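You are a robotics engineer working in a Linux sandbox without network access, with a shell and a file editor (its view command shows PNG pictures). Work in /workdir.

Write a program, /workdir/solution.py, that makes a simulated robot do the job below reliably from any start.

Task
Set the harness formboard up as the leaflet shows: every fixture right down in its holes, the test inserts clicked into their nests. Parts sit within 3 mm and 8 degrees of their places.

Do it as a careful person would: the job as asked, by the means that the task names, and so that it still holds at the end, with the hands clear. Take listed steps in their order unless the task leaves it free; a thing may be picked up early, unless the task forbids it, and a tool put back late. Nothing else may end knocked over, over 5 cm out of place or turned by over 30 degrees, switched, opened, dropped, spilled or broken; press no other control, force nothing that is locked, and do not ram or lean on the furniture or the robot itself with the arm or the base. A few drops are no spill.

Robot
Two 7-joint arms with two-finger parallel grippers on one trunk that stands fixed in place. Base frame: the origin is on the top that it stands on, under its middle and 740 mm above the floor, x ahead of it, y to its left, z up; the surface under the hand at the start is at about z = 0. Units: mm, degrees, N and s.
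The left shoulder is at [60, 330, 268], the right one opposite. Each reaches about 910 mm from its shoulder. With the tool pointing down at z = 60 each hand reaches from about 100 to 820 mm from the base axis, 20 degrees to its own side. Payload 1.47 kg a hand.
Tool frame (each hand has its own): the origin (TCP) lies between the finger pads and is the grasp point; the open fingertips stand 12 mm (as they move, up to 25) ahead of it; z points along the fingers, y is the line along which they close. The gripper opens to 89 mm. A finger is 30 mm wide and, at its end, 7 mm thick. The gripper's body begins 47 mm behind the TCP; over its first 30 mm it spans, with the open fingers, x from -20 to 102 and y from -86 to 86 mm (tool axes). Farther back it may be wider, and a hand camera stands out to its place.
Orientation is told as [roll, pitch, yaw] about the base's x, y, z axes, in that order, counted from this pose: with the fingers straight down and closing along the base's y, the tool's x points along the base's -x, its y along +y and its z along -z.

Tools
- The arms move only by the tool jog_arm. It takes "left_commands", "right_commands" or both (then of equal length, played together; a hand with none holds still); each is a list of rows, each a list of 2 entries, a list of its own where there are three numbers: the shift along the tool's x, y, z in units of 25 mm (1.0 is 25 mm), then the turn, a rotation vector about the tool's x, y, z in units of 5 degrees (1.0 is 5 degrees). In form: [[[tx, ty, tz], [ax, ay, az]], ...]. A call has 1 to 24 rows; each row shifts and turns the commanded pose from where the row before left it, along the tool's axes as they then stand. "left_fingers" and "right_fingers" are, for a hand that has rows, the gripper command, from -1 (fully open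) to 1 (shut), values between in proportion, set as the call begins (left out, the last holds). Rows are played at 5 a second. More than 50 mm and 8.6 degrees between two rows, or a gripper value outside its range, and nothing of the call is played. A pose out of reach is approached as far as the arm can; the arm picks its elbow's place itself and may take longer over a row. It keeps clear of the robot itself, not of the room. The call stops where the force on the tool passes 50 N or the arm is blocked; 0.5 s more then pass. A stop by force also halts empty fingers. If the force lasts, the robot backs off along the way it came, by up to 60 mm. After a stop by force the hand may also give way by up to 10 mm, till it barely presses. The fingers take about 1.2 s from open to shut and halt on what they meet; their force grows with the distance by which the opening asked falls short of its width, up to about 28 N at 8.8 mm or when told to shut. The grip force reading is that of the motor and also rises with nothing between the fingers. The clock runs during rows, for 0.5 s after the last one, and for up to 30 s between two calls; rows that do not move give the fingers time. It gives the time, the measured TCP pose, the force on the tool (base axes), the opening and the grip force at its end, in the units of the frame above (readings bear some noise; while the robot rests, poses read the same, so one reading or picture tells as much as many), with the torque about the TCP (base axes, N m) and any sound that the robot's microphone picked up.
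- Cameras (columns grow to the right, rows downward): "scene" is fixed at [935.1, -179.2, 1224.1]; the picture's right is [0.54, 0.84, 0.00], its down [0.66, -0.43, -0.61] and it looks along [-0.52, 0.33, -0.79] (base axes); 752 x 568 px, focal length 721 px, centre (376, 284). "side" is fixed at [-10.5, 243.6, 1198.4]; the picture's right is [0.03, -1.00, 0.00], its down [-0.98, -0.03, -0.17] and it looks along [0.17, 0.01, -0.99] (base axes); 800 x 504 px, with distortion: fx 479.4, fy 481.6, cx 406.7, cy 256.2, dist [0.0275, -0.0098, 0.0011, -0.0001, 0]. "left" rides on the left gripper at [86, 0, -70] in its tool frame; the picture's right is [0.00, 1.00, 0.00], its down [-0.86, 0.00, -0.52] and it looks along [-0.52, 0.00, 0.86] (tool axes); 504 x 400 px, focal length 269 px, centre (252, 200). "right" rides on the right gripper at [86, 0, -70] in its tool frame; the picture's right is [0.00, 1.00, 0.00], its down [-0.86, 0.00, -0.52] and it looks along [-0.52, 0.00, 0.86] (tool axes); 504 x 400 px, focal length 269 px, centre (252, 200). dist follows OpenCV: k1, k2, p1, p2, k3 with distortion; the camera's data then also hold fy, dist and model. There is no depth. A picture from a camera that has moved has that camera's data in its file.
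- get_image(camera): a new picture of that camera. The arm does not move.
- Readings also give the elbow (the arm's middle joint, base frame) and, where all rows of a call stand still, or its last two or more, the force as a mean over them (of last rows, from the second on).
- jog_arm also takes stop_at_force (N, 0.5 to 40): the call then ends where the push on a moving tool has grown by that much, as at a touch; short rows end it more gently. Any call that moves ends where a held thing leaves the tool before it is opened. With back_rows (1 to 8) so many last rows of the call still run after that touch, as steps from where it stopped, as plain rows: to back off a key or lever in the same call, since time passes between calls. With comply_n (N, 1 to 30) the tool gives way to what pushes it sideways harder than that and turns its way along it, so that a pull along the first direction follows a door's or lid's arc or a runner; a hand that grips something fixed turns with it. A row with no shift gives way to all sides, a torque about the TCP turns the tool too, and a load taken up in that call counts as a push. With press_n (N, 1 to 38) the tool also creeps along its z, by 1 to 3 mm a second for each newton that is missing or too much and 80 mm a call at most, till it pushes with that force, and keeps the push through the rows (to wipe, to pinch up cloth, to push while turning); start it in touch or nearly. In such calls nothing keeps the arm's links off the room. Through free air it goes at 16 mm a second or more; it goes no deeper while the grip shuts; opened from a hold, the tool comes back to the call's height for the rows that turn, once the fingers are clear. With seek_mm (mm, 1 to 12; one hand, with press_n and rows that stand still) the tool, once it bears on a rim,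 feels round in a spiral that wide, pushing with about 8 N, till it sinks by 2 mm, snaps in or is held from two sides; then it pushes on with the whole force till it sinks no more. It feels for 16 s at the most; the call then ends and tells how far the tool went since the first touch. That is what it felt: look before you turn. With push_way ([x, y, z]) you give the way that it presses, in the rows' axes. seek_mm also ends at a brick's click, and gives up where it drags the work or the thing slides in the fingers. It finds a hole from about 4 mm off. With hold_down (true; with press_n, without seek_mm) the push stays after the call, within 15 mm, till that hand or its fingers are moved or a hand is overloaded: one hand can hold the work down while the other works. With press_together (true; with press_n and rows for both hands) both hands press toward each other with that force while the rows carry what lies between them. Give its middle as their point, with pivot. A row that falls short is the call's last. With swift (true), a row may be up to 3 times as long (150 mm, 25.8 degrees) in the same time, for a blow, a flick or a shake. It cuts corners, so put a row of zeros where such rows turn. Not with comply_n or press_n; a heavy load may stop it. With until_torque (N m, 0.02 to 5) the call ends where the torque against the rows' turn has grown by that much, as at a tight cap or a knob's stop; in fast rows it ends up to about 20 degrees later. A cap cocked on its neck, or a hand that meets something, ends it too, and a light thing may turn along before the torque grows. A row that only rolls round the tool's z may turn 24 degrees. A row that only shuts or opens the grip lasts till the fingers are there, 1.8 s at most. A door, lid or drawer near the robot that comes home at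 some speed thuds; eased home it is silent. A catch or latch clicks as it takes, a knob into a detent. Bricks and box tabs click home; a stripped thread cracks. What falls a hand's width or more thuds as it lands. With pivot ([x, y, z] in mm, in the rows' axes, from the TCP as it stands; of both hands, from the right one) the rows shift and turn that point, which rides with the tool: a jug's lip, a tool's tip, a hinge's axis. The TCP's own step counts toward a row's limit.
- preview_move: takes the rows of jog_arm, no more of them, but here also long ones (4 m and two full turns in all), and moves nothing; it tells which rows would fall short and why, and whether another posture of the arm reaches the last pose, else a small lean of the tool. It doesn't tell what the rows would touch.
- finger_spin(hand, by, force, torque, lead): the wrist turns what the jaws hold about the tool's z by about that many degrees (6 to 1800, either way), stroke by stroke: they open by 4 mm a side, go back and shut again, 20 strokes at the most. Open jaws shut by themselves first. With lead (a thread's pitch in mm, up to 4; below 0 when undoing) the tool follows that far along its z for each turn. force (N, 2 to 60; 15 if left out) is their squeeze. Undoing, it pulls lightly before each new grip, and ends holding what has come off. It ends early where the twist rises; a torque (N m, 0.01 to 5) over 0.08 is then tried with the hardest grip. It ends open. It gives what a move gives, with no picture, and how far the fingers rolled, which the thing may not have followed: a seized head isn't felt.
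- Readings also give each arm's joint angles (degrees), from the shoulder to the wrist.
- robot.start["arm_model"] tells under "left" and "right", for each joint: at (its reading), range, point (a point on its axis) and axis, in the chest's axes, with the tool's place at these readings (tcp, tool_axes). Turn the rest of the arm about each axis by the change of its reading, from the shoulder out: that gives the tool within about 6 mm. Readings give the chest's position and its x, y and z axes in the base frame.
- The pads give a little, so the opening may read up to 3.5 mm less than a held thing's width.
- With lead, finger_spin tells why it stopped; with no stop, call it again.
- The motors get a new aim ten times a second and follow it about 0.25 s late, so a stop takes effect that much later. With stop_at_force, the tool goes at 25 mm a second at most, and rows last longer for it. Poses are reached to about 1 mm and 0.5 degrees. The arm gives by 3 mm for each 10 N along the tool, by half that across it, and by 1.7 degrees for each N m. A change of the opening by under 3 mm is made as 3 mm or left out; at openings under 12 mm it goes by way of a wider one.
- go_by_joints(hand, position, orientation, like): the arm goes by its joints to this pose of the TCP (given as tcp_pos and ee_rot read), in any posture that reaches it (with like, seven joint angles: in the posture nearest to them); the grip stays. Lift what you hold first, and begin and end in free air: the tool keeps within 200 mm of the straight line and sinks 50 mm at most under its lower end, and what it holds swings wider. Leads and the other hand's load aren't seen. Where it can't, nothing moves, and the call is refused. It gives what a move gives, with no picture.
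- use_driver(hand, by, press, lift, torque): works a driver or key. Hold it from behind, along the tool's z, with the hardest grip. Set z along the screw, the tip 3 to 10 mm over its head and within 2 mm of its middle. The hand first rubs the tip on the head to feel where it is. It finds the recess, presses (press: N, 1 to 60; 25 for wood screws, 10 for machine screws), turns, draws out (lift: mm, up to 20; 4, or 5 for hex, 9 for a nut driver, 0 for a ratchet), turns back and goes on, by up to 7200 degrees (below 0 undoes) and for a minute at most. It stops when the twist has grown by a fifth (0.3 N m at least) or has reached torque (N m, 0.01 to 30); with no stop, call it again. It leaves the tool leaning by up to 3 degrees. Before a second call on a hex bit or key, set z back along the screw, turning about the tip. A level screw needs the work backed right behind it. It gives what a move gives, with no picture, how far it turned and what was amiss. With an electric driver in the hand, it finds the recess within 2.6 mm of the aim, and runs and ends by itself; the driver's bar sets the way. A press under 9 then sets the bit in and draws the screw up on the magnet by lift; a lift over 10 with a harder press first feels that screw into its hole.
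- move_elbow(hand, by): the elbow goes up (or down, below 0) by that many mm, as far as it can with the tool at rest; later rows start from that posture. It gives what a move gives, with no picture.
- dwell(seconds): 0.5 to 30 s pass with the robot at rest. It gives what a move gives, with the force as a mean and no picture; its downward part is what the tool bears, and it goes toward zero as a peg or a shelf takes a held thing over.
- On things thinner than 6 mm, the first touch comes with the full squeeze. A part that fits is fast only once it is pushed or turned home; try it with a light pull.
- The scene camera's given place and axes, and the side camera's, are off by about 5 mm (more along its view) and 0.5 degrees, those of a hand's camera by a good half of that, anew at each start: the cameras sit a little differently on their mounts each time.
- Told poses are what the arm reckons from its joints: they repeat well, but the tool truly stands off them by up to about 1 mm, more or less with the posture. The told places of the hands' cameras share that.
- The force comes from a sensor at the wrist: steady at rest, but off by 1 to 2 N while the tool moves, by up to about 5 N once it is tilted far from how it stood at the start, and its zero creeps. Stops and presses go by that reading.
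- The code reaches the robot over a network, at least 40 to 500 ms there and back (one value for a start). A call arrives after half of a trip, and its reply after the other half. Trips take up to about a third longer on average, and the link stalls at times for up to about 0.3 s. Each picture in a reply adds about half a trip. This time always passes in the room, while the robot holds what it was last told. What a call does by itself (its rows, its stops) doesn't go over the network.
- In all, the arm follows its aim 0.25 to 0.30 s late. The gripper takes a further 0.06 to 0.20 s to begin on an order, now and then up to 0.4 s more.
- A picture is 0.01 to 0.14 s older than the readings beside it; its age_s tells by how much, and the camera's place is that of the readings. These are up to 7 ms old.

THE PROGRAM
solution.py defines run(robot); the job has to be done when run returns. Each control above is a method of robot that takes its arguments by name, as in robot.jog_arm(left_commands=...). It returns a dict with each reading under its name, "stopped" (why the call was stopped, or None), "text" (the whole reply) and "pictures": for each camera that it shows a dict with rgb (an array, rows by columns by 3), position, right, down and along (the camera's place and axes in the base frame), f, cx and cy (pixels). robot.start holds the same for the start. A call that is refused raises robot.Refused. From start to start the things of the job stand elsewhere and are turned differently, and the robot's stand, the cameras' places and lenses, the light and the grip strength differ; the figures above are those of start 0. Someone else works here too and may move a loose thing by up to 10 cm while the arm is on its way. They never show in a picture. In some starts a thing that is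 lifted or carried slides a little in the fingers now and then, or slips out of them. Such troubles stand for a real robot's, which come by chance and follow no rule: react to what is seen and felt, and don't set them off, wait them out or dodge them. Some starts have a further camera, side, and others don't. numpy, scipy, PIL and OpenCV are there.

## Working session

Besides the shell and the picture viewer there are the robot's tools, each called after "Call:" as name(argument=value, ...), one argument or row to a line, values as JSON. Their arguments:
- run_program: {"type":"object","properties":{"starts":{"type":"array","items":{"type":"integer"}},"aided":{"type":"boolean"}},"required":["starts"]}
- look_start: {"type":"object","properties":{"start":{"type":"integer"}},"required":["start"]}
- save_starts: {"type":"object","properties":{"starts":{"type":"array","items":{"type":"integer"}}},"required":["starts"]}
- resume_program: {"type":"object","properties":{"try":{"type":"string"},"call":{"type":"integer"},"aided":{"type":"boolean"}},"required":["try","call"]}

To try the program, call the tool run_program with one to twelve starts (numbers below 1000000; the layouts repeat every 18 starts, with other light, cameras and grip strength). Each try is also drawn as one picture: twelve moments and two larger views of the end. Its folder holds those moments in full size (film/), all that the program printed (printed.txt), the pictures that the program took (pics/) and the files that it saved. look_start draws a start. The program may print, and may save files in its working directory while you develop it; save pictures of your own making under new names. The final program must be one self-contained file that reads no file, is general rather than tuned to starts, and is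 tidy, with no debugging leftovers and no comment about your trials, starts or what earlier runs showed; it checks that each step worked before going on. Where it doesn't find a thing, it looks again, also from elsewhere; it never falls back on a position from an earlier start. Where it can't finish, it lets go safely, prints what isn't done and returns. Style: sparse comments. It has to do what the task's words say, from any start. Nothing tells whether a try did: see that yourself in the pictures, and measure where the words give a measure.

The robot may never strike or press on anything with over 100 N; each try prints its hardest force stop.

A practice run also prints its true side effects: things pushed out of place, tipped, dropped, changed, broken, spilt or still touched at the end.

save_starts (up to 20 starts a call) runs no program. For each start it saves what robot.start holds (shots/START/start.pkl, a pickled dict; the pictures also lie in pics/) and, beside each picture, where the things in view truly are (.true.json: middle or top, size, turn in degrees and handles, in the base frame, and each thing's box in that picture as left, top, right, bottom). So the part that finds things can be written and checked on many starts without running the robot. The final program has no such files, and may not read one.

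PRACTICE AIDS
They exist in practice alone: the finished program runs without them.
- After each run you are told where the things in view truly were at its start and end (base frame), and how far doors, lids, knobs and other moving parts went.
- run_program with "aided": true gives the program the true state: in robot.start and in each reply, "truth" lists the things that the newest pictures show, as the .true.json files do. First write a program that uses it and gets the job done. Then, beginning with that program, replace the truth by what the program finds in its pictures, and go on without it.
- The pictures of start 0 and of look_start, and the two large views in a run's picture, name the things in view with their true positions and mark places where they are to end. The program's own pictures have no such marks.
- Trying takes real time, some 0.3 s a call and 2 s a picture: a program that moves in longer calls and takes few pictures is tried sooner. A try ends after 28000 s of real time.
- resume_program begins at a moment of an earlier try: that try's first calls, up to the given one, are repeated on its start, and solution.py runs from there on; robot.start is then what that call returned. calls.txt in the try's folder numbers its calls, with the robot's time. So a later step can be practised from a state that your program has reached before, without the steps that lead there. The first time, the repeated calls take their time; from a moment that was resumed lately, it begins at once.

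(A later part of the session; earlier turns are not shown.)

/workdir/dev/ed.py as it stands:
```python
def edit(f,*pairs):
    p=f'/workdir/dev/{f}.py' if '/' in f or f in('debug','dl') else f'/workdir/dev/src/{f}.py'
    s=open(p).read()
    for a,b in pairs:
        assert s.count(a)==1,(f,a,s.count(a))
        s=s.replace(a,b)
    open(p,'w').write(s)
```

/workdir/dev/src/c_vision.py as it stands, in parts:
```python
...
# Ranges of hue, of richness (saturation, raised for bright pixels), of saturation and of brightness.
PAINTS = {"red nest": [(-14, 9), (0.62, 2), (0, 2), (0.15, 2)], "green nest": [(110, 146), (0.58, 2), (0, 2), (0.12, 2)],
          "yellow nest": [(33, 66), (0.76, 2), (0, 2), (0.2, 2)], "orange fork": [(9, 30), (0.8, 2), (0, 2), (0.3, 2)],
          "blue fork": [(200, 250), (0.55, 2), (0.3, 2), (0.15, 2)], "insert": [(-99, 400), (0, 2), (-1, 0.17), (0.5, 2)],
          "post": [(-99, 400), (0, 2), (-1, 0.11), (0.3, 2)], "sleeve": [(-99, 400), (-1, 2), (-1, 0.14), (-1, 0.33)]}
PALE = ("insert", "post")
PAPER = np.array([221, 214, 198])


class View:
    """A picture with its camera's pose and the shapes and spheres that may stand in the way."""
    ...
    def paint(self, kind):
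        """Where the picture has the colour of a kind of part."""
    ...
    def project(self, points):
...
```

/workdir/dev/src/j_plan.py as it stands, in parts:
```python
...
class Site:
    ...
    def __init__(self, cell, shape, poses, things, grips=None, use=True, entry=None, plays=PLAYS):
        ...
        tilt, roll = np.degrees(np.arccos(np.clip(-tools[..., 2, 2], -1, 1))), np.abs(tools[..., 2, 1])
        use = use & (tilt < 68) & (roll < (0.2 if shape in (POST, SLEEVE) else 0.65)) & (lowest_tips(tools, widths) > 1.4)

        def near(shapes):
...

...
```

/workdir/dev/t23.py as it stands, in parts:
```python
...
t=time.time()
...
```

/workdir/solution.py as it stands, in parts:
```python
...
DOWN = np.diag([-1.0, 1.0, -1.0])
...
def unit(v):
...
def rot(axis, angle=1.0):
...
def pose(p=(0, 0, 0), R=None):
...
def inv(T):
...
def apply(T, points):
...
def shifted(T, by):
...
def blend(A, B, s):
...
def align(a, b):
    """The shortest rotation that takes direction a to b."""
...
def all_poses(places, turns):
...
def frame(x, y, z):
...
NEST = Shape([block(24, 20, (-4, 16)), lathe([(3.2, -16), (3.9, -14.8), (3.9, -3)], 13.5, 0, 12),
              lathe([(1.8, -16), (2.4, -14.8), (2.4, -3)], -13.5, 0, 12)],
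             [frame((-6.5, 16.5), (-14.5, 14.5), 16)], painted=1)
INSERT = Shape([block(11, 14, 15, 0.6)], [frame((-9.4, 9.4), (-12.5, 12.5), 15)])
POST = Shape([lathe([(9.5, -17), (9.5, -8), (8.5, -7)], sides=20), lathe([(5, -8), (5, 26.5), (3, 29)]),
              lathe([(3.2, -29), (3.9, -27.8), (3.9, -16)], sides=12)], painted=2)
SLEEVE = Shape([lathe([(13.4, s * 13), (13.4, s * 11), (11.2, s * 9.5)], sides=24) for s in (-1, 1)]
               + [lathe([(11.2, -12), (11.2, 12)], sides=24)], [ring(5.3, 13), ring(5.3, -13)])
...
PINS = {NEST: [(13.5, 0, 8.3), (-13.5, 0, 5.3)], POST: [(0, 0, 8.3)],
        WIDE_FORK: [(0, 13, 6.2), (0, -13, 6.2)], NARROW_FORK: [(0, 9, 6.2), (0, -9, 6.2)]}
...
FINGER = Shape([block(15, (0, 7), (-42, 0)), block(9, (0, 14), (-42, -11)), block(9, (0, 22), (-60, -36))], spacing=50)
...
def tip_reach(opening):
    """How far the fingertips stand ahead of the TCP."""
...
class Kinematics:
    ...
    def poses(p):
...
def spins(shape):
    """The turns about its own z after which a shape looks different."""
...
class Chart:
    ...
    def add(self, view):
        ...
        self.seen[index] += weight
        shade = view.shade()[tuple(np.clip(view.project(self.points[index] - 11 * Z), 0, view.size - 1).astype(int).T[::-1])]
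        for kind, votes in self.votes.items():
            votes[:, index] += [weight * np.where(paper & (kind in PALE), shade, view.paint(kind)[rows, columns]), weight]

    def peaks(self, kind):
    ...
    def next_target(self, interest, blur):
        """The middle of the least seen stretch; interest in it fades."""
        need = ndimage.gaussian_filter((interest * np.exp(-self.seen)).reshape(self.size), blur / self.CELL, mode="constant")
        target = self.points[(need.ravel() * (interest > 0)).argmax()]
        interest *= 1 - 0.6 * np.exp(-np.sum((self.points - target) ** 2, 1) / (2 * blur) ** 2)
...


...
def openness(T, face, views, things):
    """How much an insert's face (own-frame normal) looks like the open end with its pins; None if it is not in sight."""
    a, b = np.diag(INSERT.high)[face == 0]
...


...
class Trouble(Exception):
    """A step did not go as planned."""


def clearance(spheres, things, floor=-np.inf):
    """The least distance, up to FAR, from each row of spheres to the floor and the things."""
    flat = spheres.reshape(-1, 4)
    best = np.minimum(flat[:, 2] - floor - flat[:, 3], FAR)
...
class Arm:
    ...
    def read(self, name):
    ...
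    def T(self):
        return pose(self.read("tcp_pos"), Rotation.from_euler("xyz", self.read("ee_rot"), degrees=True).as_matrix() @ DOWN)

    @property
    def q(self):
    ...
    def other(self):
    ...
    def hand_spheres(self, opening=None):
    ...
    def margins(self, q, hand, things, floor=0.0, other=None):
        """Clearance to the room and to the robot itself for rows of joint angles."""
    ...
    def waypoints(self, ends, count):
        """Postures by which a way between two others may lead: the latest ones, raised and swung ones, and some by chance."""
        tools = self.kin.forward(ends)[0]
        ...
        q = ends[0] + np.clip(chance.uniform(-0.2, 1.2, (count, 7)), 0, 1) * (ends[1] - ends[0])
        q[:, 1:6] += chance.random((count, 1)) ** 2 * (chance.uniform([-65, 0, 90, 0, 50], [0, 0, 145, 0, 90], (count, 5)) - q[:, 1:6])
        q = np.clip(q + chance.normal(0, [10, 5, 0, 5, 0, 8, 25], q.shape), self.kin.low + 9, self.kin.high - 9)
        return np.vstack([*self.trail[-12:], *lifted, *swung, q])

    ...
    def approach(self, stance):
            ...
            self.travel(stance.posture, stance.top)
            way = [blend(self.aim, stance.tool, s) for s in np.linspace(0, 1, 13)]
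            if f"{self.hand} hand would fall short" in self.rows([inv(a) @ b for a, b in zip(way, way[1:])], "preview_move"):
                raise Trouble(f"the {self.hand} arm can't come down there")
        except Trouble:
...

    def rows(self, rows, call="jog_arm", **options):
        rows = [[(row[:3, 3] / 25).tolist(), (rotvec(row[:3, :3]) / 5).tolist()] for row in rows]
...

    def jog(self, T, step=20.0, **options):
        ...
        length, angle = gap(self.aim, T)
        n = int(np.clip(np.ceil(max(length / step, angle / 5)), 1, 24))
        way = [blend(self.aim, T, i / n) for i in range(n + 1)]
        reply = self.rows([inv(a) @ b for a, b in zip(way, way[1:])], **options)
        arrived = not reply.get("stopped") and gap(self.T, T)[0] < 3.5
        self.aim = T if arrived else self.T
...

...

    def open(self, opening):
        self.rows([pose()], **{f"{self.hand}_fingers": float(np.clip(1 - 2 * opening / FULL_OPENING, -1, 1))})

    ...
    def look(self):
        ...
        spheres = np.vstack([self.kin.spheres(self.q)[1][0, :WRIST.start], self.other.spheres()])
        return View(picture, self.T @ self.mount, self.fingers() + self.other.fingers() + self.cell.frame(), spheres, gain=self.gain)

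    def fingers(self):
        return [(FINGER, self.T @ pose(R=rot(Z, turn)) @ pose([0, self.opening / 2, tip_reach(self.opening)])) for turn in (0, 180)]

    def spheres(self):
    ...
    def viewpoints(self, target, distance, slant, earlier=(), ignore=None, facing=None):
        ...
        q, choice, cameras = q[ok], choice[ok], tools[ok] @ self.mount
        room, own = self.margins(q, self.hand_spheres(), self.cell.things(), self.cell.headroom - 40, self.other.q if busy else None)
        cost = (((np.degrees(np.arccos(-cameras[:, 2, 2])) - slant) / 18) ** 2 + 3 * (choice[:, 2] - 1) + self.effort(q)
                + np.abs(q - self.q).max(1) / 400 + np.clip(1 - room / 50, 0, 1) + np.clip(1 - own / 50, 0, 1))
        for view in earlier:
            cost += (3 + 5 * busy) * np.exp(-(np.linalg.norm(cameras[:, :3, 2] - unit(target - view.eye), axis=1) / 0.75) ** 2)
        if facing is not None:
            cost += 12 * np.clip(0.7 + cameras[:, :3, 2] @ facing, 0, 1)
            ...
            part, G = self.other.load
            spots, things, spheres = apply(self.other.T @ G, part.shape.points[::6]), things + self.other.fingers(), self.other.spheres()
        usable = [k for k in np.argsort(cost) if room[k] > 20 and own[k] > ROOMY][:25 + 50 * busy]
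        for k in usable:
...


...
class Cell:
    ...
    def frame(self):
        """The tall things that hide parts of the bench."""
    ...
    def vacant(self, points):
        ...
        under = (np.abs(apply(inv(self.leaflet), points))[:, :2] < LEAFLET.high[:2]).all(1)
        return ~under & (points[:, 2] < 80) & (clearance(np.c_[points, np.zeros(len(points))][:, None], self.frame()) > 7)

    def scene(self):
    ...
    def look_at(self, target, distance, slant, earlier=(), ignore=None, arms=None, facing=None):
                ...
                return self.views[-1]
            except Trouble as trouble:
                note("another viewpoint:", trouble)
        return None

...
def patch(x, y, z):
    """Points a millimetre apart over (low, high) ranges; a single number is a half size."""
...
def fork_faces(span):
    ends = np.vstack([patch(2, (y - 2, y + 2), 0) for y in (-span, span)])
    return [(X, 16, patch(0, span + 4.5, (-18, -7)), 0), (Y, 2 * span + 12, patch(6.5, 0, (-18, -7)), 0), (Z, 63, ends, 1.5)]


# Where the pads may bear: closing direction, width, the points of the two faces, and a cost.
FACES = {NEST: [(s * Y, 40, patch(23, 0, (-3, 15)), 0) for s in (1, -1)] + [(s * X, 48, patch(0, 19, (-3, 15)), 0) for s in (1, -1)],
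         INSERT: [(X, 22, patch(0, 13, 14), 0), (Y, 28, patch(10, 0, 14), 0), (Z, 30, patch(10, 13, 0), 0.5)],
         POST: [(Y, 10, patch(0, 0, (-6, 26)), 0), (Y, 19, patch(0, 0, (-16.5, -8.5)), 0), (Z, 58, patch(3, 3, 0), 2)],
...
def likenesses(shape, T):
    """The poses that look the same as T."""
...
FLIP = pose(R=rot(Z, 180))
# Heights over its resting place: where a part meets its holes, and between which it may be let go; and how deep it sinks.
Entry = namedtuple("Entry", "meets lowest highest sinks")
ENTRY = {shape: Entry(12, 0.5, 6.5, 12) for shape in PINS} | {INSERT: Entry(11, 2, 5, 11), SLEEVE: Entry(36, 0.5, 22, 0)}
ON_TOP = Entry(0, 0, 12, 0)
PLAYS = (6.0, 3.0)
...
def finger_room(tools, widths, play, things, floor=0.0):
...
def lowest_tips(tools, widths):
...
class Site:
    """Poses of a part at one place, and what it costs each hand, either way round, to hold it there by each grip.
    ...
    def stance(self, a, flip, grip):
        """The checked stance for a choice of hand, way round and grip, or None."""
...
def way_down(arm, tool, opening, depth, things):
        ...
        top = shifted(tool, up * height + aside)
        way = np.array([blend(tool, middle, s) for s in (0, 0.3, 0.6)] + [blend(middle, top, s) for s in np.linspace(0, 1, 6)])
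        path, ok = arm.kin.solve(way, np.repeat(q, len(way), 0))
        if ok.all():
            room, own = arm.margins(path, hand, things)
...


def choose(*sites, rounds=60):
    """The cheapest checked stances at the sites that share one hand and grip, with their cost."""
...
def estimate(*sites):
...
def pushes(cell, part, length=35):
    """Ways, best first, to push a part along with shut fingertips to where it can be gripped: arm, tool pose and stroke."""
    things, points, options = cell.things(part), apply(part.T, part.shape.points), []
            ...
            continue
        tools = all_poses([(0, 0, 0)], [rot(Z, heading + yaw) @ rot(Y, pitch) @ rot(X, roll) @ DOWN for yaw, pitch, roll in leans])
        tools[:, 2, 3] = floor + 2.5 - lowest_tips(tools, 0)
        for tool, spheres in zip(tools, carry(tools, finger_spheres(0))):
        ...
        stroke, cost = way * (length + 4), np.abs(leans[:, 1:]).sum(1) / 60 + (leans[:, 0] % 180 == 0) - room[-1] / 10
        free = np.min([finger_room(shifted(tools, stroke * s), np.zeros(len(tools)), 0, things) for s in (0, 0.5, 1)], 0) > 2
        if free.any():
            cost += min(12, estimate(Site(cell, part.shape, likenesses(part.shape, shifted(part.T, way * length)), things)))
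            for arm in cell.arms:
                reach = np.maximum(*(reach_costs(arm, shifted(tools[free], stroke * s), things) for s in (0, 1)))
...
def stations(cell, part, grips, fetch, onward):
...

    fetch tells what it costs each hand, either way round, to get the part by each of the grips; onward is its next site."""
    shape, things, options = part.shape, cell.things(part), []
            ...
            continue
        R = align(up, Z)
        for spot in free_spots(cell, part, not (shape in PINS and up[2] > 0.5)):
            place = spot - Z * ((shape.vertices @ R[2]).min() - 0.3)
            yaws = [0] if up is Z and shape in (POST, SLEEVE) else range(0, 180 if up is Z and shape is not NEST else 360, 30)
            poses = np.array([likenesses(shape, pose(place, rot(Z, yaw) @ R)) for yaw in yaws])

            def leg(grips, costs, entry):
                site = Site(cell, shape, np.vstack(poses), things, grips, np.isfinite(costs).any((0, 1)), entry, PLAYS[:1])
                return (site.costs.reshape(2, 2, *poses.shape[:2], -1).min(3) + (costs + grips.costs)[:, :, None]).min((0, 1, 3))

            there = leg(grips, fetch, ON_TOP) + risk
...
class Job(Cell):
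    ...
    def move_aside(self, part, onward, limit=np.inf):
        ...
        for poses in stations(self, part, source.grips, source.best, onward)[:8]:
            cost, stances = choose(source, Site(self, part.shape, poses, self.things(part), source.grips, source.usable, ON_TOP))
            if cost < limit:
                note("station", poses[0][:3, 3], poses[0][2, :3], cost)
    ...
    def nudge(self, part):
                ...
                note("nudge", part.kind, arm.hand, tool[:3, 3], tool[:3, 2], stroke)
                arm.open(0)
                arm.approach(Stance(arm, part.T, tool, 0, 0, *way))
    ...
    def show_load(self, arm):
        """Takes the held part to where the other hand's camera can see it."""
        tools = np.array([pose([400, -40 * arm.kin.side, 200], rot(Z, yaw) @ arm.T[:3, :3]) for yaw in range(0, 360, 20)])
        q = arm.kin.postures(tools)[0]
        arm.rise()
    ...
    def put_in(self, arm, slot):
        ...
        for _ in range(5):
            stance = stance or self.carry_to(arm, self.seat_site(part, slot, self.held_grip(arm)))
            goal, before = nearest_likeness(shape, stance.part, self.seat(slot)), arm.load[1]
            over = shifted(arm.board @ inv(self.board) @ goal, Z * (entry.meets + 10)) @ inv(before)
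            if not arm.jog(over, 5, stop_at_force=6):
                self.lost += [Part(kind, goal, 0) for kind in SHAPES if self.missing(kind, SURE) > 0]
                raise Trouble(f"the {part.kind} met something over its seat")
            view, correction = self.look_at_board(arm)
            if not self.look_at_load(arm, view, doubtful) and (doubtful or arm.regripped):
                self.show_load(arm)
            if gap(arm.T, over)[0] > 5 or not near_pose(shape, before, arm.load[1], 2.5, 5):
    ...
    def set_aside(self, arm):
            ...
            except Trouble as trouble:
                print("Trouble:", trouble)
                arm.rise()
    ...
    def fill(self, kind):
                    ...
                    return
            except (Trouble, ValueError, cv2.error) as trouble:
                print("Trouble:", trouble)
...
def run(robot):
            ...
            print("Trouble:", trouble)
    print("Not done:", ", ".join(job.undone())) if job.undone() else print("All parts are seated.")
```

```bash
cd /workdir; cat > /tmp/e3.py <<'EOF'
exec(open('/workdir/dev/ed.py').read())
s=open('/workdir/dev/src/c_vision.py').read()
edit('c_vision',(s[s.index('PAINTS = {'):s.index('PALE = ')],'''PAINTS = {"red nest": [(-14, 9), (0.62, 2), (0, 2), (0.15, 2)],
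          "green nest": [(110, 146), (0.58, 2), (0, 2), (0.12, 2)],
          "yellow nest": [(33, 66), (0.76, 2), (0, 2), (0.2, 2)],
          "orange fork": [(9, 30), (0.8, 2), (0, 2), (0.3, 2)],
          "blue fork": [(200, 250), (0.55, 2), (0.3, 2), (0.15, 2)],
          "insert": [(-99, 400), (0, 2), (-1, 0.17), (0.5, 2)],
          "post": [(-99, 400), (0, 2), (-1, 0.11), (0.3, 2)],
          "sleeve": [(-99, 400), (-1, 2), (-1, 0.14), (-1, 0.33)]}
'''))
edit('f_parts',
('''        shade = view.shade()[tuple(np.clip(view.project(self.points[index] - 11 * Z), 0, view.size - 1).astype(int).T[::-1])]
''','''        feet = np.clip(view.project(self.points[index] - 11 * Z), 0, view.size - 1).astype(int)
        shade = view.shade()[feet[:, 1], feet[:, 0]]
'''),
('''            votes[:, index] += [weight * np.where(paper & (kind in PALE), shade, view.paint(kind)[rows, columns]), weight]
''','''            hit = np.where(paper & (kind in PALE), shade, view.paint(kind)[rows, columns])
            votes[:, index] += [weight * hit, weight]
'''),
('''        need = ndimage.gaussian_filter((interest * np.exp(-self.seen)).reshape(self.size), blur / self.CELL, mode="constant")
''','''        unseen = (interest * np.exp(-self.seen)).reshape(self.size)
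        need = ndimage.gaussian_filter(unseen, blur / self.CELL, mode="constant")
'''),
("looks like the open end with its pins; None if it is not in sight.","looks like the open end with its pins; None if out of sight."))
edit('g_arm',
('''        return pose(self.read("tcp_pos"), Rotation.from_euler("xyz", self.read("ee_rot"), degrees=True).as_matrix() @ DOWN)
''','''        turn = Rotation.from_euler("xyz", self.read("ee_rot"), degrees=True).as_matrix()
        return pose(self.read("tcp_pos"), turn @ DOWN)
'''),
("Postures by which a way between two others may lead: the latest ones, raised and swung ones, and some by chance.","Postures by which a way between two others may lead: recent, raised, swung and random ones."),
('''        q[:, 1:6] += chance.random((count, 1)) ** 2 * (chance.uniform([-65, 0, 90, 0, 50], [0, 0, 145, 0, 90], (count, 5)) - q[:, 1:6])
''','''        share = chance.random((count, 1)) ** 2
        q[:, 1:6] += share * (chance.uniform([-65, 0, 90, 0, 50], [0, 0, 145, 0, 90], (count, 5)) - q[:, 1:6])
'''),
('''            way = [blend(self.aim, stance.tool, s) for s in np.linspace(0, 1, 13)]
            if f"{self.hand} hand would fall short" in self.rows([inv(a) @ b for a, b in zip(way, way[1:])], "preview_move"):
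''','''            if f"{self.hand} hand would fall short" in self.rows(self.steps(stance.tool, 12), "preview_move"):
'''),
('''    def rows(self, rows, call''','''    def steps(self, T, count):
        """Equal moves, each in the tool's frame, that lead straight to a pose."""
        way = [blend(self.aim, T, i / count) for i in range(count + 1)]
        return [inv(a) @ b for a, b in zip(way, way[1:])]

    def rows(self, rows, call'''),
('''        n = int(np.clip(np.ceil(max(length / step, angle / 5)), 1, 24))
        way = [blend(self.aim, T, i / n) for i in range(n + 1)]
        reply = self.rows([inv(a) @ b for a, b in zip(way, way[1:])], **options)
''','''        count = int(np.clip(np.ceil(max(length / step, angle / 5)), 1, 24))
        reply = self.rows(self.steps(T, count), **options)
'''),
('''        return View(picture, self.T @ self.mount, self.fingers() + self.other.fingers() + self.cell.frame(), spheres, gain=self.gain)
''','''        blockers = self.fingers() + self.other.fingers() + self.cell.frame()
        return View(picture, self.T @ self.mount, blockers, spheres, gain=self.gain)
'''),
('''        return [(FINGER, self.T @ pose(R=rot(Z, turn)) @ pose([0, self.opening / 2, tip_reach(self.opening)])) for turn in (0, 180)]
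''','''        tip = pose([0, self.opening / 2, tip_reach(self.opening)])
        return [(FINGER, self.T @ pose(R=rot(Z, turn)) @ tip) for turn in (0, 180)]
'''),
('''        room, own = self.margins(q, self.hand_spheres(), self.cell.things(), self.cell.headroom - 40, self.other.q if busy else None)
''','''        room, own = self.margins(q, self.hand_spheres(), self.cell.things(), self.cell.headroom - 40,
                                 self.other.q if busy else None)
'''),
('''            cost += (3 + 5 * busy) * np.exp(-(np.linalg.norm(cameras[:, :3, 2] - unit(target - view.eye), axis=1) / 0.75) ** 2)
''','''            apart = np.linalg.norm(cameras[:, :3, 2] - unit(target - view.eye), axis=1)
            cost += (3 + 5 * busy) * np.exp(-(apart / 0.75) ** 2)
'''),
('''            spots, things, spheres = apply(self.other.T @ G, part.shape.points[::6]), things + self.other.fingers(), self.other.spheres()
''','''            spots = apply(self.other.T @ G, part.shape.points[::6])
            things, spheres = things + self.other.fingers(), self.other.spheres()
'''),
('''    """A step did not go as planned."""

''','''    """A step did not go as planned."""


FAILURES = (Trouble, ValueError, IndexError, cv2.error)

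'''))
edit('h_cell',
('''        return ~under & (points[:, 2] < 80) & (clearance(np.c_[points, np.zeros(len(points))][:, None], self.frame()) > 7)
''','''        room = clearance(np.c_[points, np.zeros(len(points))][:, None], self.frame())
        return ~under & (points[:, 2] < 80) & (room > 7)
'''),
('''                note("another viewpoint:", trouble)''','''                print("Trouble:", trouble)'''))
edit('i_grips',
('''    return [(X, 16, patch(0, span + 4.5, (-18, -7)), 0), (Y, 2 * span + 12, patch(6.5, 0, (-18, -7)), 0), (Z, 63, ends, 1.5)]
''','''    return [(X, 16, patch(0, span + 4.5, (-18, -7)), 0), (Y, 2 * span + 12, patch(6.5, 0, (-18, -7)), 0),
            (Z, 63, ends, 1.5)]
'''),
('''FACES = {NEST: [(s * Y, 40, patch(23, 0, (-3, 15)), 0) for s in (1, -1)] + [(s * X, 48, patch(0, 19, (-3, 15)), 0) for s in (1, -1)],
''','''FACES = {NEST: [(Y, 40, patch(23, 0, (-3, 15)), 0), (-Y, 40, patch(23, 0, (-3, 15)), 0),
                (X, 48, patch(0, 19, (-3, 15)), 0), (-X, 48, patch(0, 19, (-3, 15)), 0)],
'''))
edit('j_plan',
("# Heights over its resting place: where a part meets its holes, and between which it may be let go; and how deep it sinks.","# Heights over its seat at which a part meets its holes and between which it may be let go; and how deep it sinks."),
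('''ENTRY = {shape: Entry(12, 0.5, 6.5, 12) for shape in PINS} | {INSERT: Entry(11, 2, 5, 11), SLEEVE: Entry(36, 0.5, 22, 0)}
''','''ENTRY = {**dict.fromkeys(PINS, Entry(12, 0.5, 6.5, 12)), INSERT: Entry(11, 2, 5, 11), SLEEVE: Entry(36, 0.5, 22, 0)}
'''),
('''        use = use & (tilt < 68) & (roll < (0.2 if shape in (POST, SLEEVE) else 0.65)) & (lowest_tips(tools, widths) > 1.4)
''','''        most_roll = 0.2 if shape in (POST, SLEEVE) else 0.65
        use = use & (tilt < 68) & (roll < most_roll) & (lowest_tips(tools, widths) > 1.4)
'''),
('''        way = np.array([blend(tool, middle, s) for s in (0, 0.3, 0.6)] + [blend(middle, top, s) for s in np.linspace(0, 1, 6)])
''','''        way = np.array([blend(tool, middle, s) for s in (0, 0.3, 0.6)]
                       + [blend(middle, top, s) for s in np.linspace(0, 1, 6)])
'''),
("Ways, best first, to push a part along with shut fingertips to where it can be gripped: arm, tool pose and stroke.","Ways (arm, tool pose, stroke), best first, to push a part with shut fingertips to where it can be gripped."),
('''        tools = all_poses([(0, 0, 0)], [rot(Z, heading + yaw) @ rot(Y, pitch) @ rot(X, roll) @ DOWN for yaw, pitch, roll in leans])
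''','''        tools = np.array([pose(R=rot(Z, heading + yaw) @ rot(Y, pitch) @ rot(X, roll) @ DOWN)
                          for yaw, pitch, roll in leans])
'''),
('''        free = np.min([finger_room(shifted(tools, stroke * s), np.zeros(len(tools)), 0, things) for s in (0, 0.5, 1)], 0) > 2
''','''        shut = np.zeros(len(tools))
        free = np.min([finger_room(shifted(tools, stroke * s), shut, 0, things) for s in (0, 0.5, 1)], 0) > 2
'''),
('''            cost += min(12, estimate(Site(cell, part.shape, likenesses(part.shape, shifted(part.T, way * length)), things)))
''','''            pushed = likenesses(part.shape, shifted(part.T, way * length))
            cost += min(12, estimate(Site(cell, part.shape, pushed, things)))
'''),
("fetch tells what it costs each hand, either way round, to get the part by each of the grips; onward is its next site.","fetch is the cost for each hand, way round and grip of getting the part; onward is its next site."),
('''            yaws = [0] if up is Z and shape in (POST, SLEEVE) else range(0, 180 if up is Z and shape is not NEST else 360, 30)
''',''),
('''        R = align(up, Z)
''','''        R, yaws = align(up, Z), spins(shape)[::2] if up is Z else range(0, 360, 30)
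'''),
('''                site = Site(cell, shape, np.vstack(poses), things, grips, np.isfinite(costs).any((0, 1)), entry, PLAYS[:1])
                return (site.costs.reshape(2, 2, *poses.shape[:2], -1).min(3) + (costs + grips.costs)[:, :, None]).min((0, 1, 3))
''','''                use = np.isfinite(costs).any((0, 1))
                site = Site(cell, shape, np.vstack(poses), things, grips, use, entry, PLAYS[:1])
                here = site.costs.reshape(2, 2, *poses.shape[:2], -1).min(3)
                return (here + (costs + grips.costs)[:, :, None]).min((0, 1, 3))
'''))
edit('k_job',
('''            cost, stances = choose(source, Site(self, part.shape, poses, self.things(part), source.grips, source.usable, ON_TOP))
''','''            station = Site(self, part.shape, poses, self.things(part), source.grips, source.usable, ON_TOP)
            cost, stances = choose(source, station)
'''),
('''        tools = np.array([pose([400, -40 * arm.kin.side, 200], rot(Z, yaw) @ arm.T[:3, :3]) for yaw in range(0, 360, 20)])
''','''        tools = all_poses([(400, -40 * arm.kin.side, 200)], [rot(Z, yaw) @ arm.T[:3, :3] for yaw in range(0, 360, 20)])
'''),
('''self.held_grip(arm)))
            goal, before''','''self.held_grip(arm)))
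            if arm.regripped:
                raise Trouble(f"the {part.kind} has slid off the pads")
            goal, before'''),
("except (Trouble, ValueError, cv2.error) as trouble:","except FAILURES as trouble:"))
edit('z_run',("except Trouble as trouble:","except FAILURES as trouble:"),
('''    print("Not done:", ", ".join(job.undone())) if job.undone() else print("All parts are seated.")
''','''    undone = job.undone()
    print("Not done: " + ", ".join(undone) if undone else "All parts are seated.")
'''))
EOF
python /tmp/e3.py; cat > dev/final.sh <<'EOF'
cd /workdir; cat dev/src/[a-z]_*.py | grep -v '^ *note(' > solution.py
python - <<'PY'
import ast,re,builtins
s=open('/workdir/solution.py').read(); t=ast.parse(s)
print(len(s.splitlines()),'lines; longest',max(map(len,s.splitlines())),'; suspicious:',re.findall(r'note\(|[^._]open\(|pickle|truth|traceback',s))
loads={n.id for n in ast.walk(t) if isinstance(n,ast.Name) and isinstance(n.ctx,ast.Load)}
attrs={n.attr for n in ast.walk(t) if isinstance(n,ast.Attribute) and isinstance(n.ctx,ast.Load)}
top=set()
for n in t.body:
    if isinstance(n,(ast.Import,ast.ImportFrom)): top|={(a.asname or a.name) for a in n.names}
    elif isinstance(n,(ast.FunctionDef,ast.ClassDef)): top.add(n.name)
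    elif isinstance(n,ast.Assign): top|={m.id for x in n.targets for m in ast.walk(x) if isinstance(m,ast.Name)}
print('unused globals',top-loads-{'run'})
print('unused methods',{f.name for c in t.body if isinstance(c,ast.ClassDef) for f in c.body if isinstance(f,ast.FunctionDef) and f.name not in attrs and f.name[:2]!='__'})
print('unread attributes',{n.attr for n in ast.walk(t) if isinstance(n,ast.Attribute) and isinstance(n.ctx,ast.Store)}-attrs)
for f in [f for f in t.body if isinstance(f,ast.FunctionDef)]+[f for c in t.body if isinstance(c,ast.ClassDef) for f in c.body if isinstance(f,ast.FunctionDef)]:
    st={n.id for n in ast.walk(f) if isinstance(n,ast.Name) and isinstance(n.ctx,ast.Store)}|{a.arg for a in ast.walk(f) if isinstance(a,ast.arg)}|{n.name for n in ast.walk(f) if isinstance(n,(ast.FunctionDef,ast.ExceptHandler)) and n is not f and n.name}
    ld={n.id for n in ast.walk(f) if isinstance(n,ast.Name) and isinstance(n.ctx,ast.Load)}
    if st-ld-{'_','self'}: print('unused in',f.name,st-ld-{'_','self'})
    if ld-st-top-set(dir(builtins)): print('UNDEFINED in',f.name,ld-st-top-set(dir(builtins)))
PY
python -c "import sys; sys.dont_write_bytecode=True; import solution"
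EOF
sh dev/final.sh; python dev/t23.py src | diff - /tmp/o1
```

```text
2156 lines; longest 120 ; suspicious: [' open(']
unused globals set()
unused methods set()
unread attributes set()
unused in click {'view'}
12c12
< 38 s 521 MB
---
> 53 s 659 MB
```

```bash
cd /workdir; sed -i 's/arm\.open(/arm.set_jaws(/; s/def open(self, opening)/def set_jaws(self, opening)/' dev/src/*.py
python - <<'EOF'
exec(open('/workdir/dev/ed.py').read())
edit('k_job',('''        view, correction = self.look_at_board(arm)
        tool, self.heard = correction @ tool, []
''','''        tool, self.heard = self.look_at_board(arm)[1] @ tool, []
'''))
EOF
sh dev/final.sh; grep -n "#" solution.py | grep -v -- "-----"; cp solution.py dev/solution_023.py
```

```text
2155 lines; longest 120 ; suspicious: []
unused globals set()
unused methods set()
unread attributes set()
234:# The leaflet's plan in the board's frame, in its order: part, place, turn.
294:# Ranges of hue, of richness (saturation, raised for bright pixels), of saturation and of brightness.
493:# Spheres (link, x, y, z, radius) round the right arm as it points straight up, from its shoulder.
501:# Spheres (x, y, z, radius) in the tool's frame: the gripper's body, that with its camera, and a finger.
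1374:# Where the pads may bear: closing direction, width, the points of the two faces, and a cost.
1422:# Heights over its seat at which a part meets its holes and between which it may be let go; and how deep it sinks.
1427:# A hand at a part: the part's pose, the tool's, the jaws' play, and the pose and posture from which it comes down.
1655:# The sides that may be up when a part is put down on the way, with a cost for the risk that it topples or rolls.
1976:        # An insert stands proud until it has clicked, and the black sleeve looks nearer than it is.
```

Call:
run_program(
  starts=[63,64,65,66,67,68],
  aided=false,
)

```text
start 63: the program ran to its end; ended at 1668 s after 982 calls; force stops 1, the hardest at 74 N; side effects: none; picture: runs/023_start63/film.png
truly, at the start (base frame, mm): orange routing fork middle [344.0, 330.0, 32.0], turned -148.0 degrees; orange routing fork middle [508.0, 163.0, 32.0], turned -100.0 degrees; blue routing fork middle [453.0, 149.0, 32.0], turned -160.0 degrees; blue routing fork middle [127.0, -110.0, 32.0], turned 143.0 degrees; blue routing fork middle [74.0, 140.0, 32.0], turned 65.0 degrees; blue routing fork middle [129.0, 76.0, 32.0], turned 14.0 degrees; corner post middle [616.0, 74.0, 29.0], turned 116.0 degrees; corner sleeve middle [188.0, -599.0, 13.0], turned -111.0 degrees; corner post middle [452.0, 90.0, 29.0], turned 32.0 degrees; corner sleeve middle [157.0, -468.0, 13.0], turned 98.0 degrees; red connector nest middle [462.0, -582.0, 15.0], turned 65.0 degrees; green connector nest middle [240.0, -525.0, 20.0], turned -90.0 degrees; yellow connector nest middle [295.0, -525.0, 20.0], turned -90.0 degrees; test insert middle [362.0, -688.0, 14.0], turned -30.0 degrees; test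 insert middle [239.0, -690.0, 11.0], turned 138.0 degrees; test insert middle [280.0, -602.0, 27.0], turned 32.0 degrees
truly, at the end (base frame, mm): orange routing fork middle [325.0, -140.0, 48.0], turned -91.0 degrees; orange routing fork middle [325.0, -75.0, 48.0], turned 90.0 degrees; blue routing fork middle [360.0, -235.0, 48.0], turned 129.0 degrees; blue routing fork middle [289.0, -235.0, 48.0], turned 52.0 degrees; blue routing fork middle [250.0, -340.0, 48.0], turned -90.0 degrees; blue routing fork middle [400.0, -340.0, 48.0], turned -90.0 degrees; corner post middle [380.0, -291.0, 45.0], turned -15.0 degrees; corner sleeve middle [380.0, -291.0, 51.0], turned -68.0 degrees; corner post middle [271.0, -292.0, 45.0], turned -72.0 degrees; corner sleeve middle [270.0, -292.0, 51.0], turned -169.0 degrees; red connector nest middle [325.0, 0.0, 32.0], turned 90.0 degrees; green connector nest middle [400.0, -403.0, 32.0], turned -90.0 degrees; yellow connector nest middle [250.0, -403.0, 32.0], turned -90.0 degrees; test insert middle [250.0, -408.0, 52.0], turned -90.0 degrees; test insert middle [400.0, -408.0, 52.0], turned 90.0 degrees; test insert middle [325.0, 5.0, 52.0], turned 90.0 degrees
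Trouble: the blue fork did not come up
Trouble: the blue fork was not gripped
Trouble: the right arm was stopped on its way: stopped (right hand): the held thing left the tool; the commanded pose is now the measured one
All parts are seated.

start 64: the program ran to its end; ended at 1588 s after 877 calls; force stops 0; side effects: none; picture: runs/023_start64/film.png
truly, at the start (base frame, mm): orange routing fork middle [434.0, 160.0, 8.0], turned -29.0 degrees; orange routing fork middle [181.0, 10.0, 32.0], turned -2.0 degrees; blue routing fork middle [267.0, 4.0, 21.0], turned 95.0 degrees; blue routing fork middle [3.0, 145.0, 32.0], turned 75.0 degrees; blue routing fork middle [379.0, 266.0, 32.0], turned -157.0 degrees; blue routing fork middle [450.0, 10.0, 32.0], turned -14.0 degrees; corner post middle [343.0, 6.0, 21.0], turned -78.0 degrees; corner sleeve middle [266.0, -645.0, 29.0], turned 92.0 degrees; corner post middle [5.0, -95.0, 29.0], turned -34.0 degrees; corner sleeve middle [394.0, -512.0, 13.0], turned -116.0 degrees; red connector nest middle [300.0, -575.0, 20.0], turned -90.0 degrees; green connector nest middle [190.0, -575.0, 20.0], turned -90.0 degrees; yellow connector nest middle [245.0, -575.0, 20.0], turned -90.0 degrees; test insert middle [425.0, -699.0, 14.0], turned -14.0 degrees; test insert middle [194.0, -730.0, 11.0], turned -59.0 degrees; test insert middle [278.0, -728.0, 11.0], turned 151.0 degrees
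truly, at the end (base frame, mm): orange routing fork middle [275.0, -190.0, 48.0], turned -91.0 degrees; orange routing fork middle [275.0, -125.0, 48.0], turned -90.0 degrees; blue routing fork middle [200.0, -390.0, 48.0], turned -90.0 degrees; blue routing fork middle [350.0, -390.0, 48.0], turned 90.0 degrees; blue routing fork middle [311.0, -285.0, 48.0], turned 128.0 degrees; blue routing fork middle [240.0, -285.0, 48.0], turned 51.0 degrees; corner post middle [329.0, -342.0, 45.0], turned -171.0 degrees; corner sleeve middle [328.0, -342.0, 51.0], turned -172.0 degrees; corner post middle [221.0, -342.0, 45.0], turned 47.0 degrees; corner sleeve middle [222.0, -342.0, 51.0], turned -49.0 degrees; red connector nest middle [275.0, -50.0, 32.0], turned 91.0 degrees; green connector nest middle [350.0, -453.0, 32.0], turned -89.0 degrees; yellow connector nest middle [200.0, -453.0, 32.0], turned -90.0 degrees; test insert middle [275.0, -45.0, 52.0], turned -89.0 degrees; test insert middle [350.0, -458.0, 52.0], turned -89.0 degrees; test insert middle [200.0, -458.0, 52.0], turned -90.0 degrees
Trouble: the insert was not gripped
All parts are seated.

start 65: the program ran to its end; ended at 1862 s after 980 calls; force stops 0; side effects: none; picture: runs/023_start65/film.png
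truly, at the start (base frame, mm): orange routing fork middle [178.0, 454.0, 8.0], turned 66.0 degrees; orange routing fork middle [189.0, 193.0, 32.0], turned 101.0 degrees; blue routing fork middle [111.0, 132.0, 32.0], turned -48.0 degrees; blue routing fork middle [219.0, 589.0, 32.0], turned -73.0 degrees; blue routing fork middle [301.0, 525.0, 32.0], turned -105.0 degrees; blue routing fork middle [400.0, 571.0, 32.0], turned 77.0 degrees; corner post middle [456.0, 568.0, 29.0], turned 140.0 degrees; corner sleeve middle [156.0, -84.0, 13.0], turned 151.0 degrees; corner post middle [475.0, 177.0, 29.0], turned 10.0 degrees; corner sleeve middle [332.0, -415.0, 13.0], turned 0.0 degrees; red connector nest middle [400.0, -218.0, 15.0], turned -177.0 degrees; green connector nest middle [240.0, -275.0, 20.0], turned -90.0 degrees; yellow connector nest middle [321.0, -217.0, 15.0], turned -1.0 degrees; test insert middle [391.0, -457.0, 11.0], turned 73.0 degrees; test insert middle [296.0, -333.0, 27.0], turned -55.0 degrees; test insert middle [387.0, -325.0, 27.0], turned -75.0 degrees
truly, at the end (base frame, mm): orange routing fork middle [325.0, 175.0, 48.0], turned -91.0 degrees; orange routing fork middle [325.0, 110.0, 48.0], turned -90.0 degrees; blue routing fork middle [289.0, 15.0, 48.0], turned 52.0 degrees; blue routing fork middle [250.0, -90.0, 48.0], turned -89.0 degrees; blue routing fork middle [400.0, -90.0, 48.0], turned -90.0 degrees; blue routing fork middle [361.0, 15.0, 48.0], turned -52.0 degrees; corner post middle [271.0, -42.0, 45.0], turned 145.0 degrees; corner sleeve middle [379.0, -41.0, 51.0], turned 72.0 degrees; corner post middle [379.0, -41.0, 45.0], turned 15.0 degrees; corner sleeve middle [272.0, -42.0, 51.0], turned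 89.0 degrees; red connector nest middle [325.0, 250.0, 32.0], turned 90.0 degrees; green connector nest middle [400.0, -153.0, 32.0], turned -90.0 degrees; yellow connector nest middle [250.0, -153.0, 32.0], turned -90.0 degrees; test insert middle [250.0, -158.0, 52.0], turned 90.0 degrees; test insert middle [400.0, -158.0, 52.0], turned 90.0 degrees; test insert middle [325.0, 255.0, 52.0], turned -90.0 degrees
Trouble: the left arm can't come down there
Trouble: the right arm was stopped on its way: stopped (right hand): the held thing left the tool; the commanded pose is now the measured one
Trouble: the blue fork has slid off the pads
All parts are seated.

start 66: the program ran to its end; ended at 1565 s after 837 calls; force stops 0; side effects: none; picture: runs/023_start66/film.png
truly, at the start (base frame, mm): orange routing fork middle [241.0, 404.0, 21.0], turned 90.0 degrees; orange routing fork middle [178.0, 517.0, 8.0], turned -75.0 degrees; blue routing fork middle [492.0, 578.0, 8.0], turned -24.0 degrees; blue routing fork middle [453.0, 277.0, 32.0], turned -20.0 degrees; blue routing fork middle [484.0, 413.0, 32.0], turned -18.0 degrees; blue routing fork middle [165.0, 626.0, 32.0], turned 2.0 degrees; corner post middle [227.0, 611.0, 29.0], turned -38.0 degrees; corner sleeve middle [180.0, -94.0, 13.0], turned 65.0 degrees; corner post middle [403.0, 406.0, 21.0], turned 28.0 degrees; corner sleeve middle [403.0, -163.0, 29.0], turned -5.0 degrees; red connector nest middle [350.0, -175.0, 20.0], turned -90.0 degrees; green connector nest middle [240.0, -175.0, 20.0], turned -90.0 degrees; yellow connector nest middle [295.0, -175.0, 20.0], turned -90.0 degrees; test insert middle [395.0, -344.0, 11.0], turned 1.0 degrees; test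 insert middle [342.0, -300.0, 27.0], turned -91.0 degrees; test insert middle [325.0, -239.0, 27.0], turned 62.0 degrees
truly, at the end (base frame, mm): orange routing fork middle [325.0, 210.0, 48.0], turned -91.0 degrees; orange routing fork middle [325.0, 275.0, 48.0], turned -90.0 degrees; blue routing fork middle [400.0, 10.0, 48.0], turned -90.0 degrees; blue routing fork middle [290.0, 115.0, 48.0], turned 52.0 degrees; blue routing fork middle [250.0, 10.0, 48.0], turned -90.0 degrees; blue routing fork middle [360.0, 115.0, 48.0], turned -52.0 degrees; corner post middle [271.0, 58.0, 45.0], turned 58.0 degrees; corner sleeve middle [272.0, 58.0, 51.0], turned 23.0 degrees; corner post middle [379.0, 58.0, 45.0], turned 28.0 degrees; corner sleeve middle [379.0, 58.0, 51.0], turned -94.0 degrees; red connector nest middle [325.0, 350.0, 32.0], turned 90.0 degrees; green connector nest middle [400.0, -53.0, 32.0], turned -90.0 degrees; yellow connector nest middle [250.0, -53.0, 32.0], turned -91.0 degrees; test insert middle [400.0, -58.0, 52.0], turned 90.0 degrees; test insert middle [250.0, -58.0, 52.0], turned -91.0 degrees; test insert middle [325.0, 355.0, 52.0], turned 90.0 degrees
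All parts are seated.

start 67: the program ran to its end; ended at 1583 s after 923 calls; force stops 0; side effects: none; picture: runs/023_start67/film.png
truly, at the start (base frame, mm): orange routing fork middle [91.0, 53.0, 32.0], turned -150.0 degrees; orange routing fork middle [351.0, 316.0, 32.0], turned 55.0 degrees; blue routing fork middle [381.0, 66.0, 32.0], turned -113.0 degrees; blue routing fork middle [389.0, 303.0, 8.0], turned -86.0 degrees; blue routing fork middle [77.0, 155.0, 8.0], turned 5.0 degrees; blue routing fork middle [508.0, 11.0, 32.0], turned -166.0 degrees; corner post middle [154.0, 161.0, 9.0], turned 103.0 degrees; corner sleeve middle [163.0, -442.0, 13.0], turned 66.0 degrees; corner post middle [245.0, 264.0, 29.0], turned 120.0 degrees; corner sleeve middle [455.0, -627.0, 13.0], turned -165.0 degrees; red connector nest middle [350.0, -525.0, 20.0], turned -90.0 degrees; green connector nest middle [176.0, -561.0, 16.0], turned -49.0 degrees; yellow connector nest middle [295.0, -525.0, 20.0], turned -90.0 degrees; test insert middle [368.0, -704.0, 11.0], turned 44.0 degrees; test insert middle [153.0, -641.0, 11.0], turned -27.0 degrees; test insert middle [264.0, -674.0, 11.0], turned 99.0 degrees
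truly, at the end (base frame, mm): orange routing fork middle [325.0, -75.0, 48.0], turned -90.0 degrees; orange routing fork middle [325.0, -140.0, 48.0], turned 90.0 degrees; blue routing fork middle [400.0, -340.0, 48.0], turned -89.0 degrees; blue routing fork middle [361.0, -235.0, 48.0], turned -53.0 degrees; blue routing fork middle [290.0, -235.0, 48.0], turned -127.0 degrees; blue routing fork middle [250.0, -340.0, 48.0], turned 90.0 degrees; corner post middle [379.0, -291.0, 45.0], turned -105.0 degrees; corner sleeve middle [270.0, -292.0, 51.0], turned 159.0 degrees; corner post middle [271.0, -292.0, 45.0], turned 47.0 degrees; corner sleeve middle [379.0, -291.0, 51.0], turned -122.0 degrees; red connector nest middle [325.0, 0.0, 32.0], turned 90.0 degrees; green connector nest middle [400.0, -403.0, 32.0], turned -90.0 degrees; yellow connector nest middle [250.0, -403.0, 32.0], turned -90.0 degrees; test insert middle [325.0, 5.0, 52.0], turned 90.0 degrees; test insert middle [250.0, -408.0, 52.0], turned -90.0 degrees; test insert middle [400.0, -408.0, 52.0], turned 90.0 degrees
Trouble: the right arm was stopped on its way: stopped (right hand): the held thing left the tool; the commanded pose is now the measured one
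All parts are seated.

start 68: the program ran to its end; ended at 1395 s after 810 calls; force stops 0; side effects: none; picture: runs/023_start68/film.png
truly, at the start (base frame, mm): orange routing fork middle [259.0, 314.0, 32.0], turned -20.0 degrees; orange routing fork middle [100.0, -33.0, 32.0], turned -59.0 degrees; blue routing fork middle [307.0, 68.0, 32.0], turned -104.0 degrees; blue routing fork middle [479.0, -8.0, 32.0], turned -19.0 degrees; blue routing fork middle [533.0, 150.0, 32.0], turned -121.0 degrees; blue routing fork middle [493.0, 215.0, 8.0], turned 37.0 degrees; corner post middle [80.0, 149.0, 29.0], turned -14.0 degrees; corner sleeve middle [455.0, -300.0, 13.0], turned -128.0 degrees; corner post middle [421.0, 268.0, 29.0], turned 56.0 degrees; corner sleeve middle [190.0, -387.0, 13.0], turned 15.0 degrees; red connector nest middle [466.0, -527.0, 15.0], turned -44.0 degrees; green connector nest middle [240.0, -525.0, 20.0], turned -90.0 degrees; yellow connector nest middle [295.0, -525.0, 20.0], turned -90.0 degrees; test insert middle [351.0, -682.0, 14.0], turned -63.0 degrees; test insert middle [234.0, -626.0, 27.0], turned 145.0 degrees; test insert middle [309.0, -605.0, 31.0], turned -117.0 degrees
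truly, at the end (base frame, mm): orange routing fork middle [325.0, -140.0, 48.0], turned 90.0 degrees; orange routing fork middle [325.0, -75.0, 48.0], turned -90.0 degrees; blue routing fork middle [360.0, -235.0, 48.0], turned 128.0 degrees; blue routing fork middle [251.0, -340.0, 48.0], turned 90.0 degrees; blue routing fork middle [400.0, -340.0, 48.0], turned 90.0 degrees; blue routing fork middle [289.0, -235.0, 48.0], turned 52.0 degrees; corner post middle [380.0, -291.0, 45.0], turned 161.0 degrees; corner sleeve middle [379.0, -291.0, 51.0], turned 115.0 degrees; corner post middle [271.0, -292.0, 45.0], turned -43.0 degrees; corner sleeve middle [271.0, -292.0, 51.0], turned 44.0 degrees; red connector nest middle [325.0, 0.0, 32.0], turned 90.0 degrees; green connector nest middle [400.0, -403.0, 32.0], turned -90.0 degrees; yellow connector nest middle [251.0, -403.0, 32.0], turned -90.0 degrees; test insert middle [251.0, -408.0, 52.0], turned 90.0 degrees; test insert middle [400.0, -408.0, 52.0], turned 91.0 degrees; test insert middle [325.0, 5.0, 52.0], turned 90.0 degrees
Trouble: the sleeve was not gripped
All parts are seated.
```

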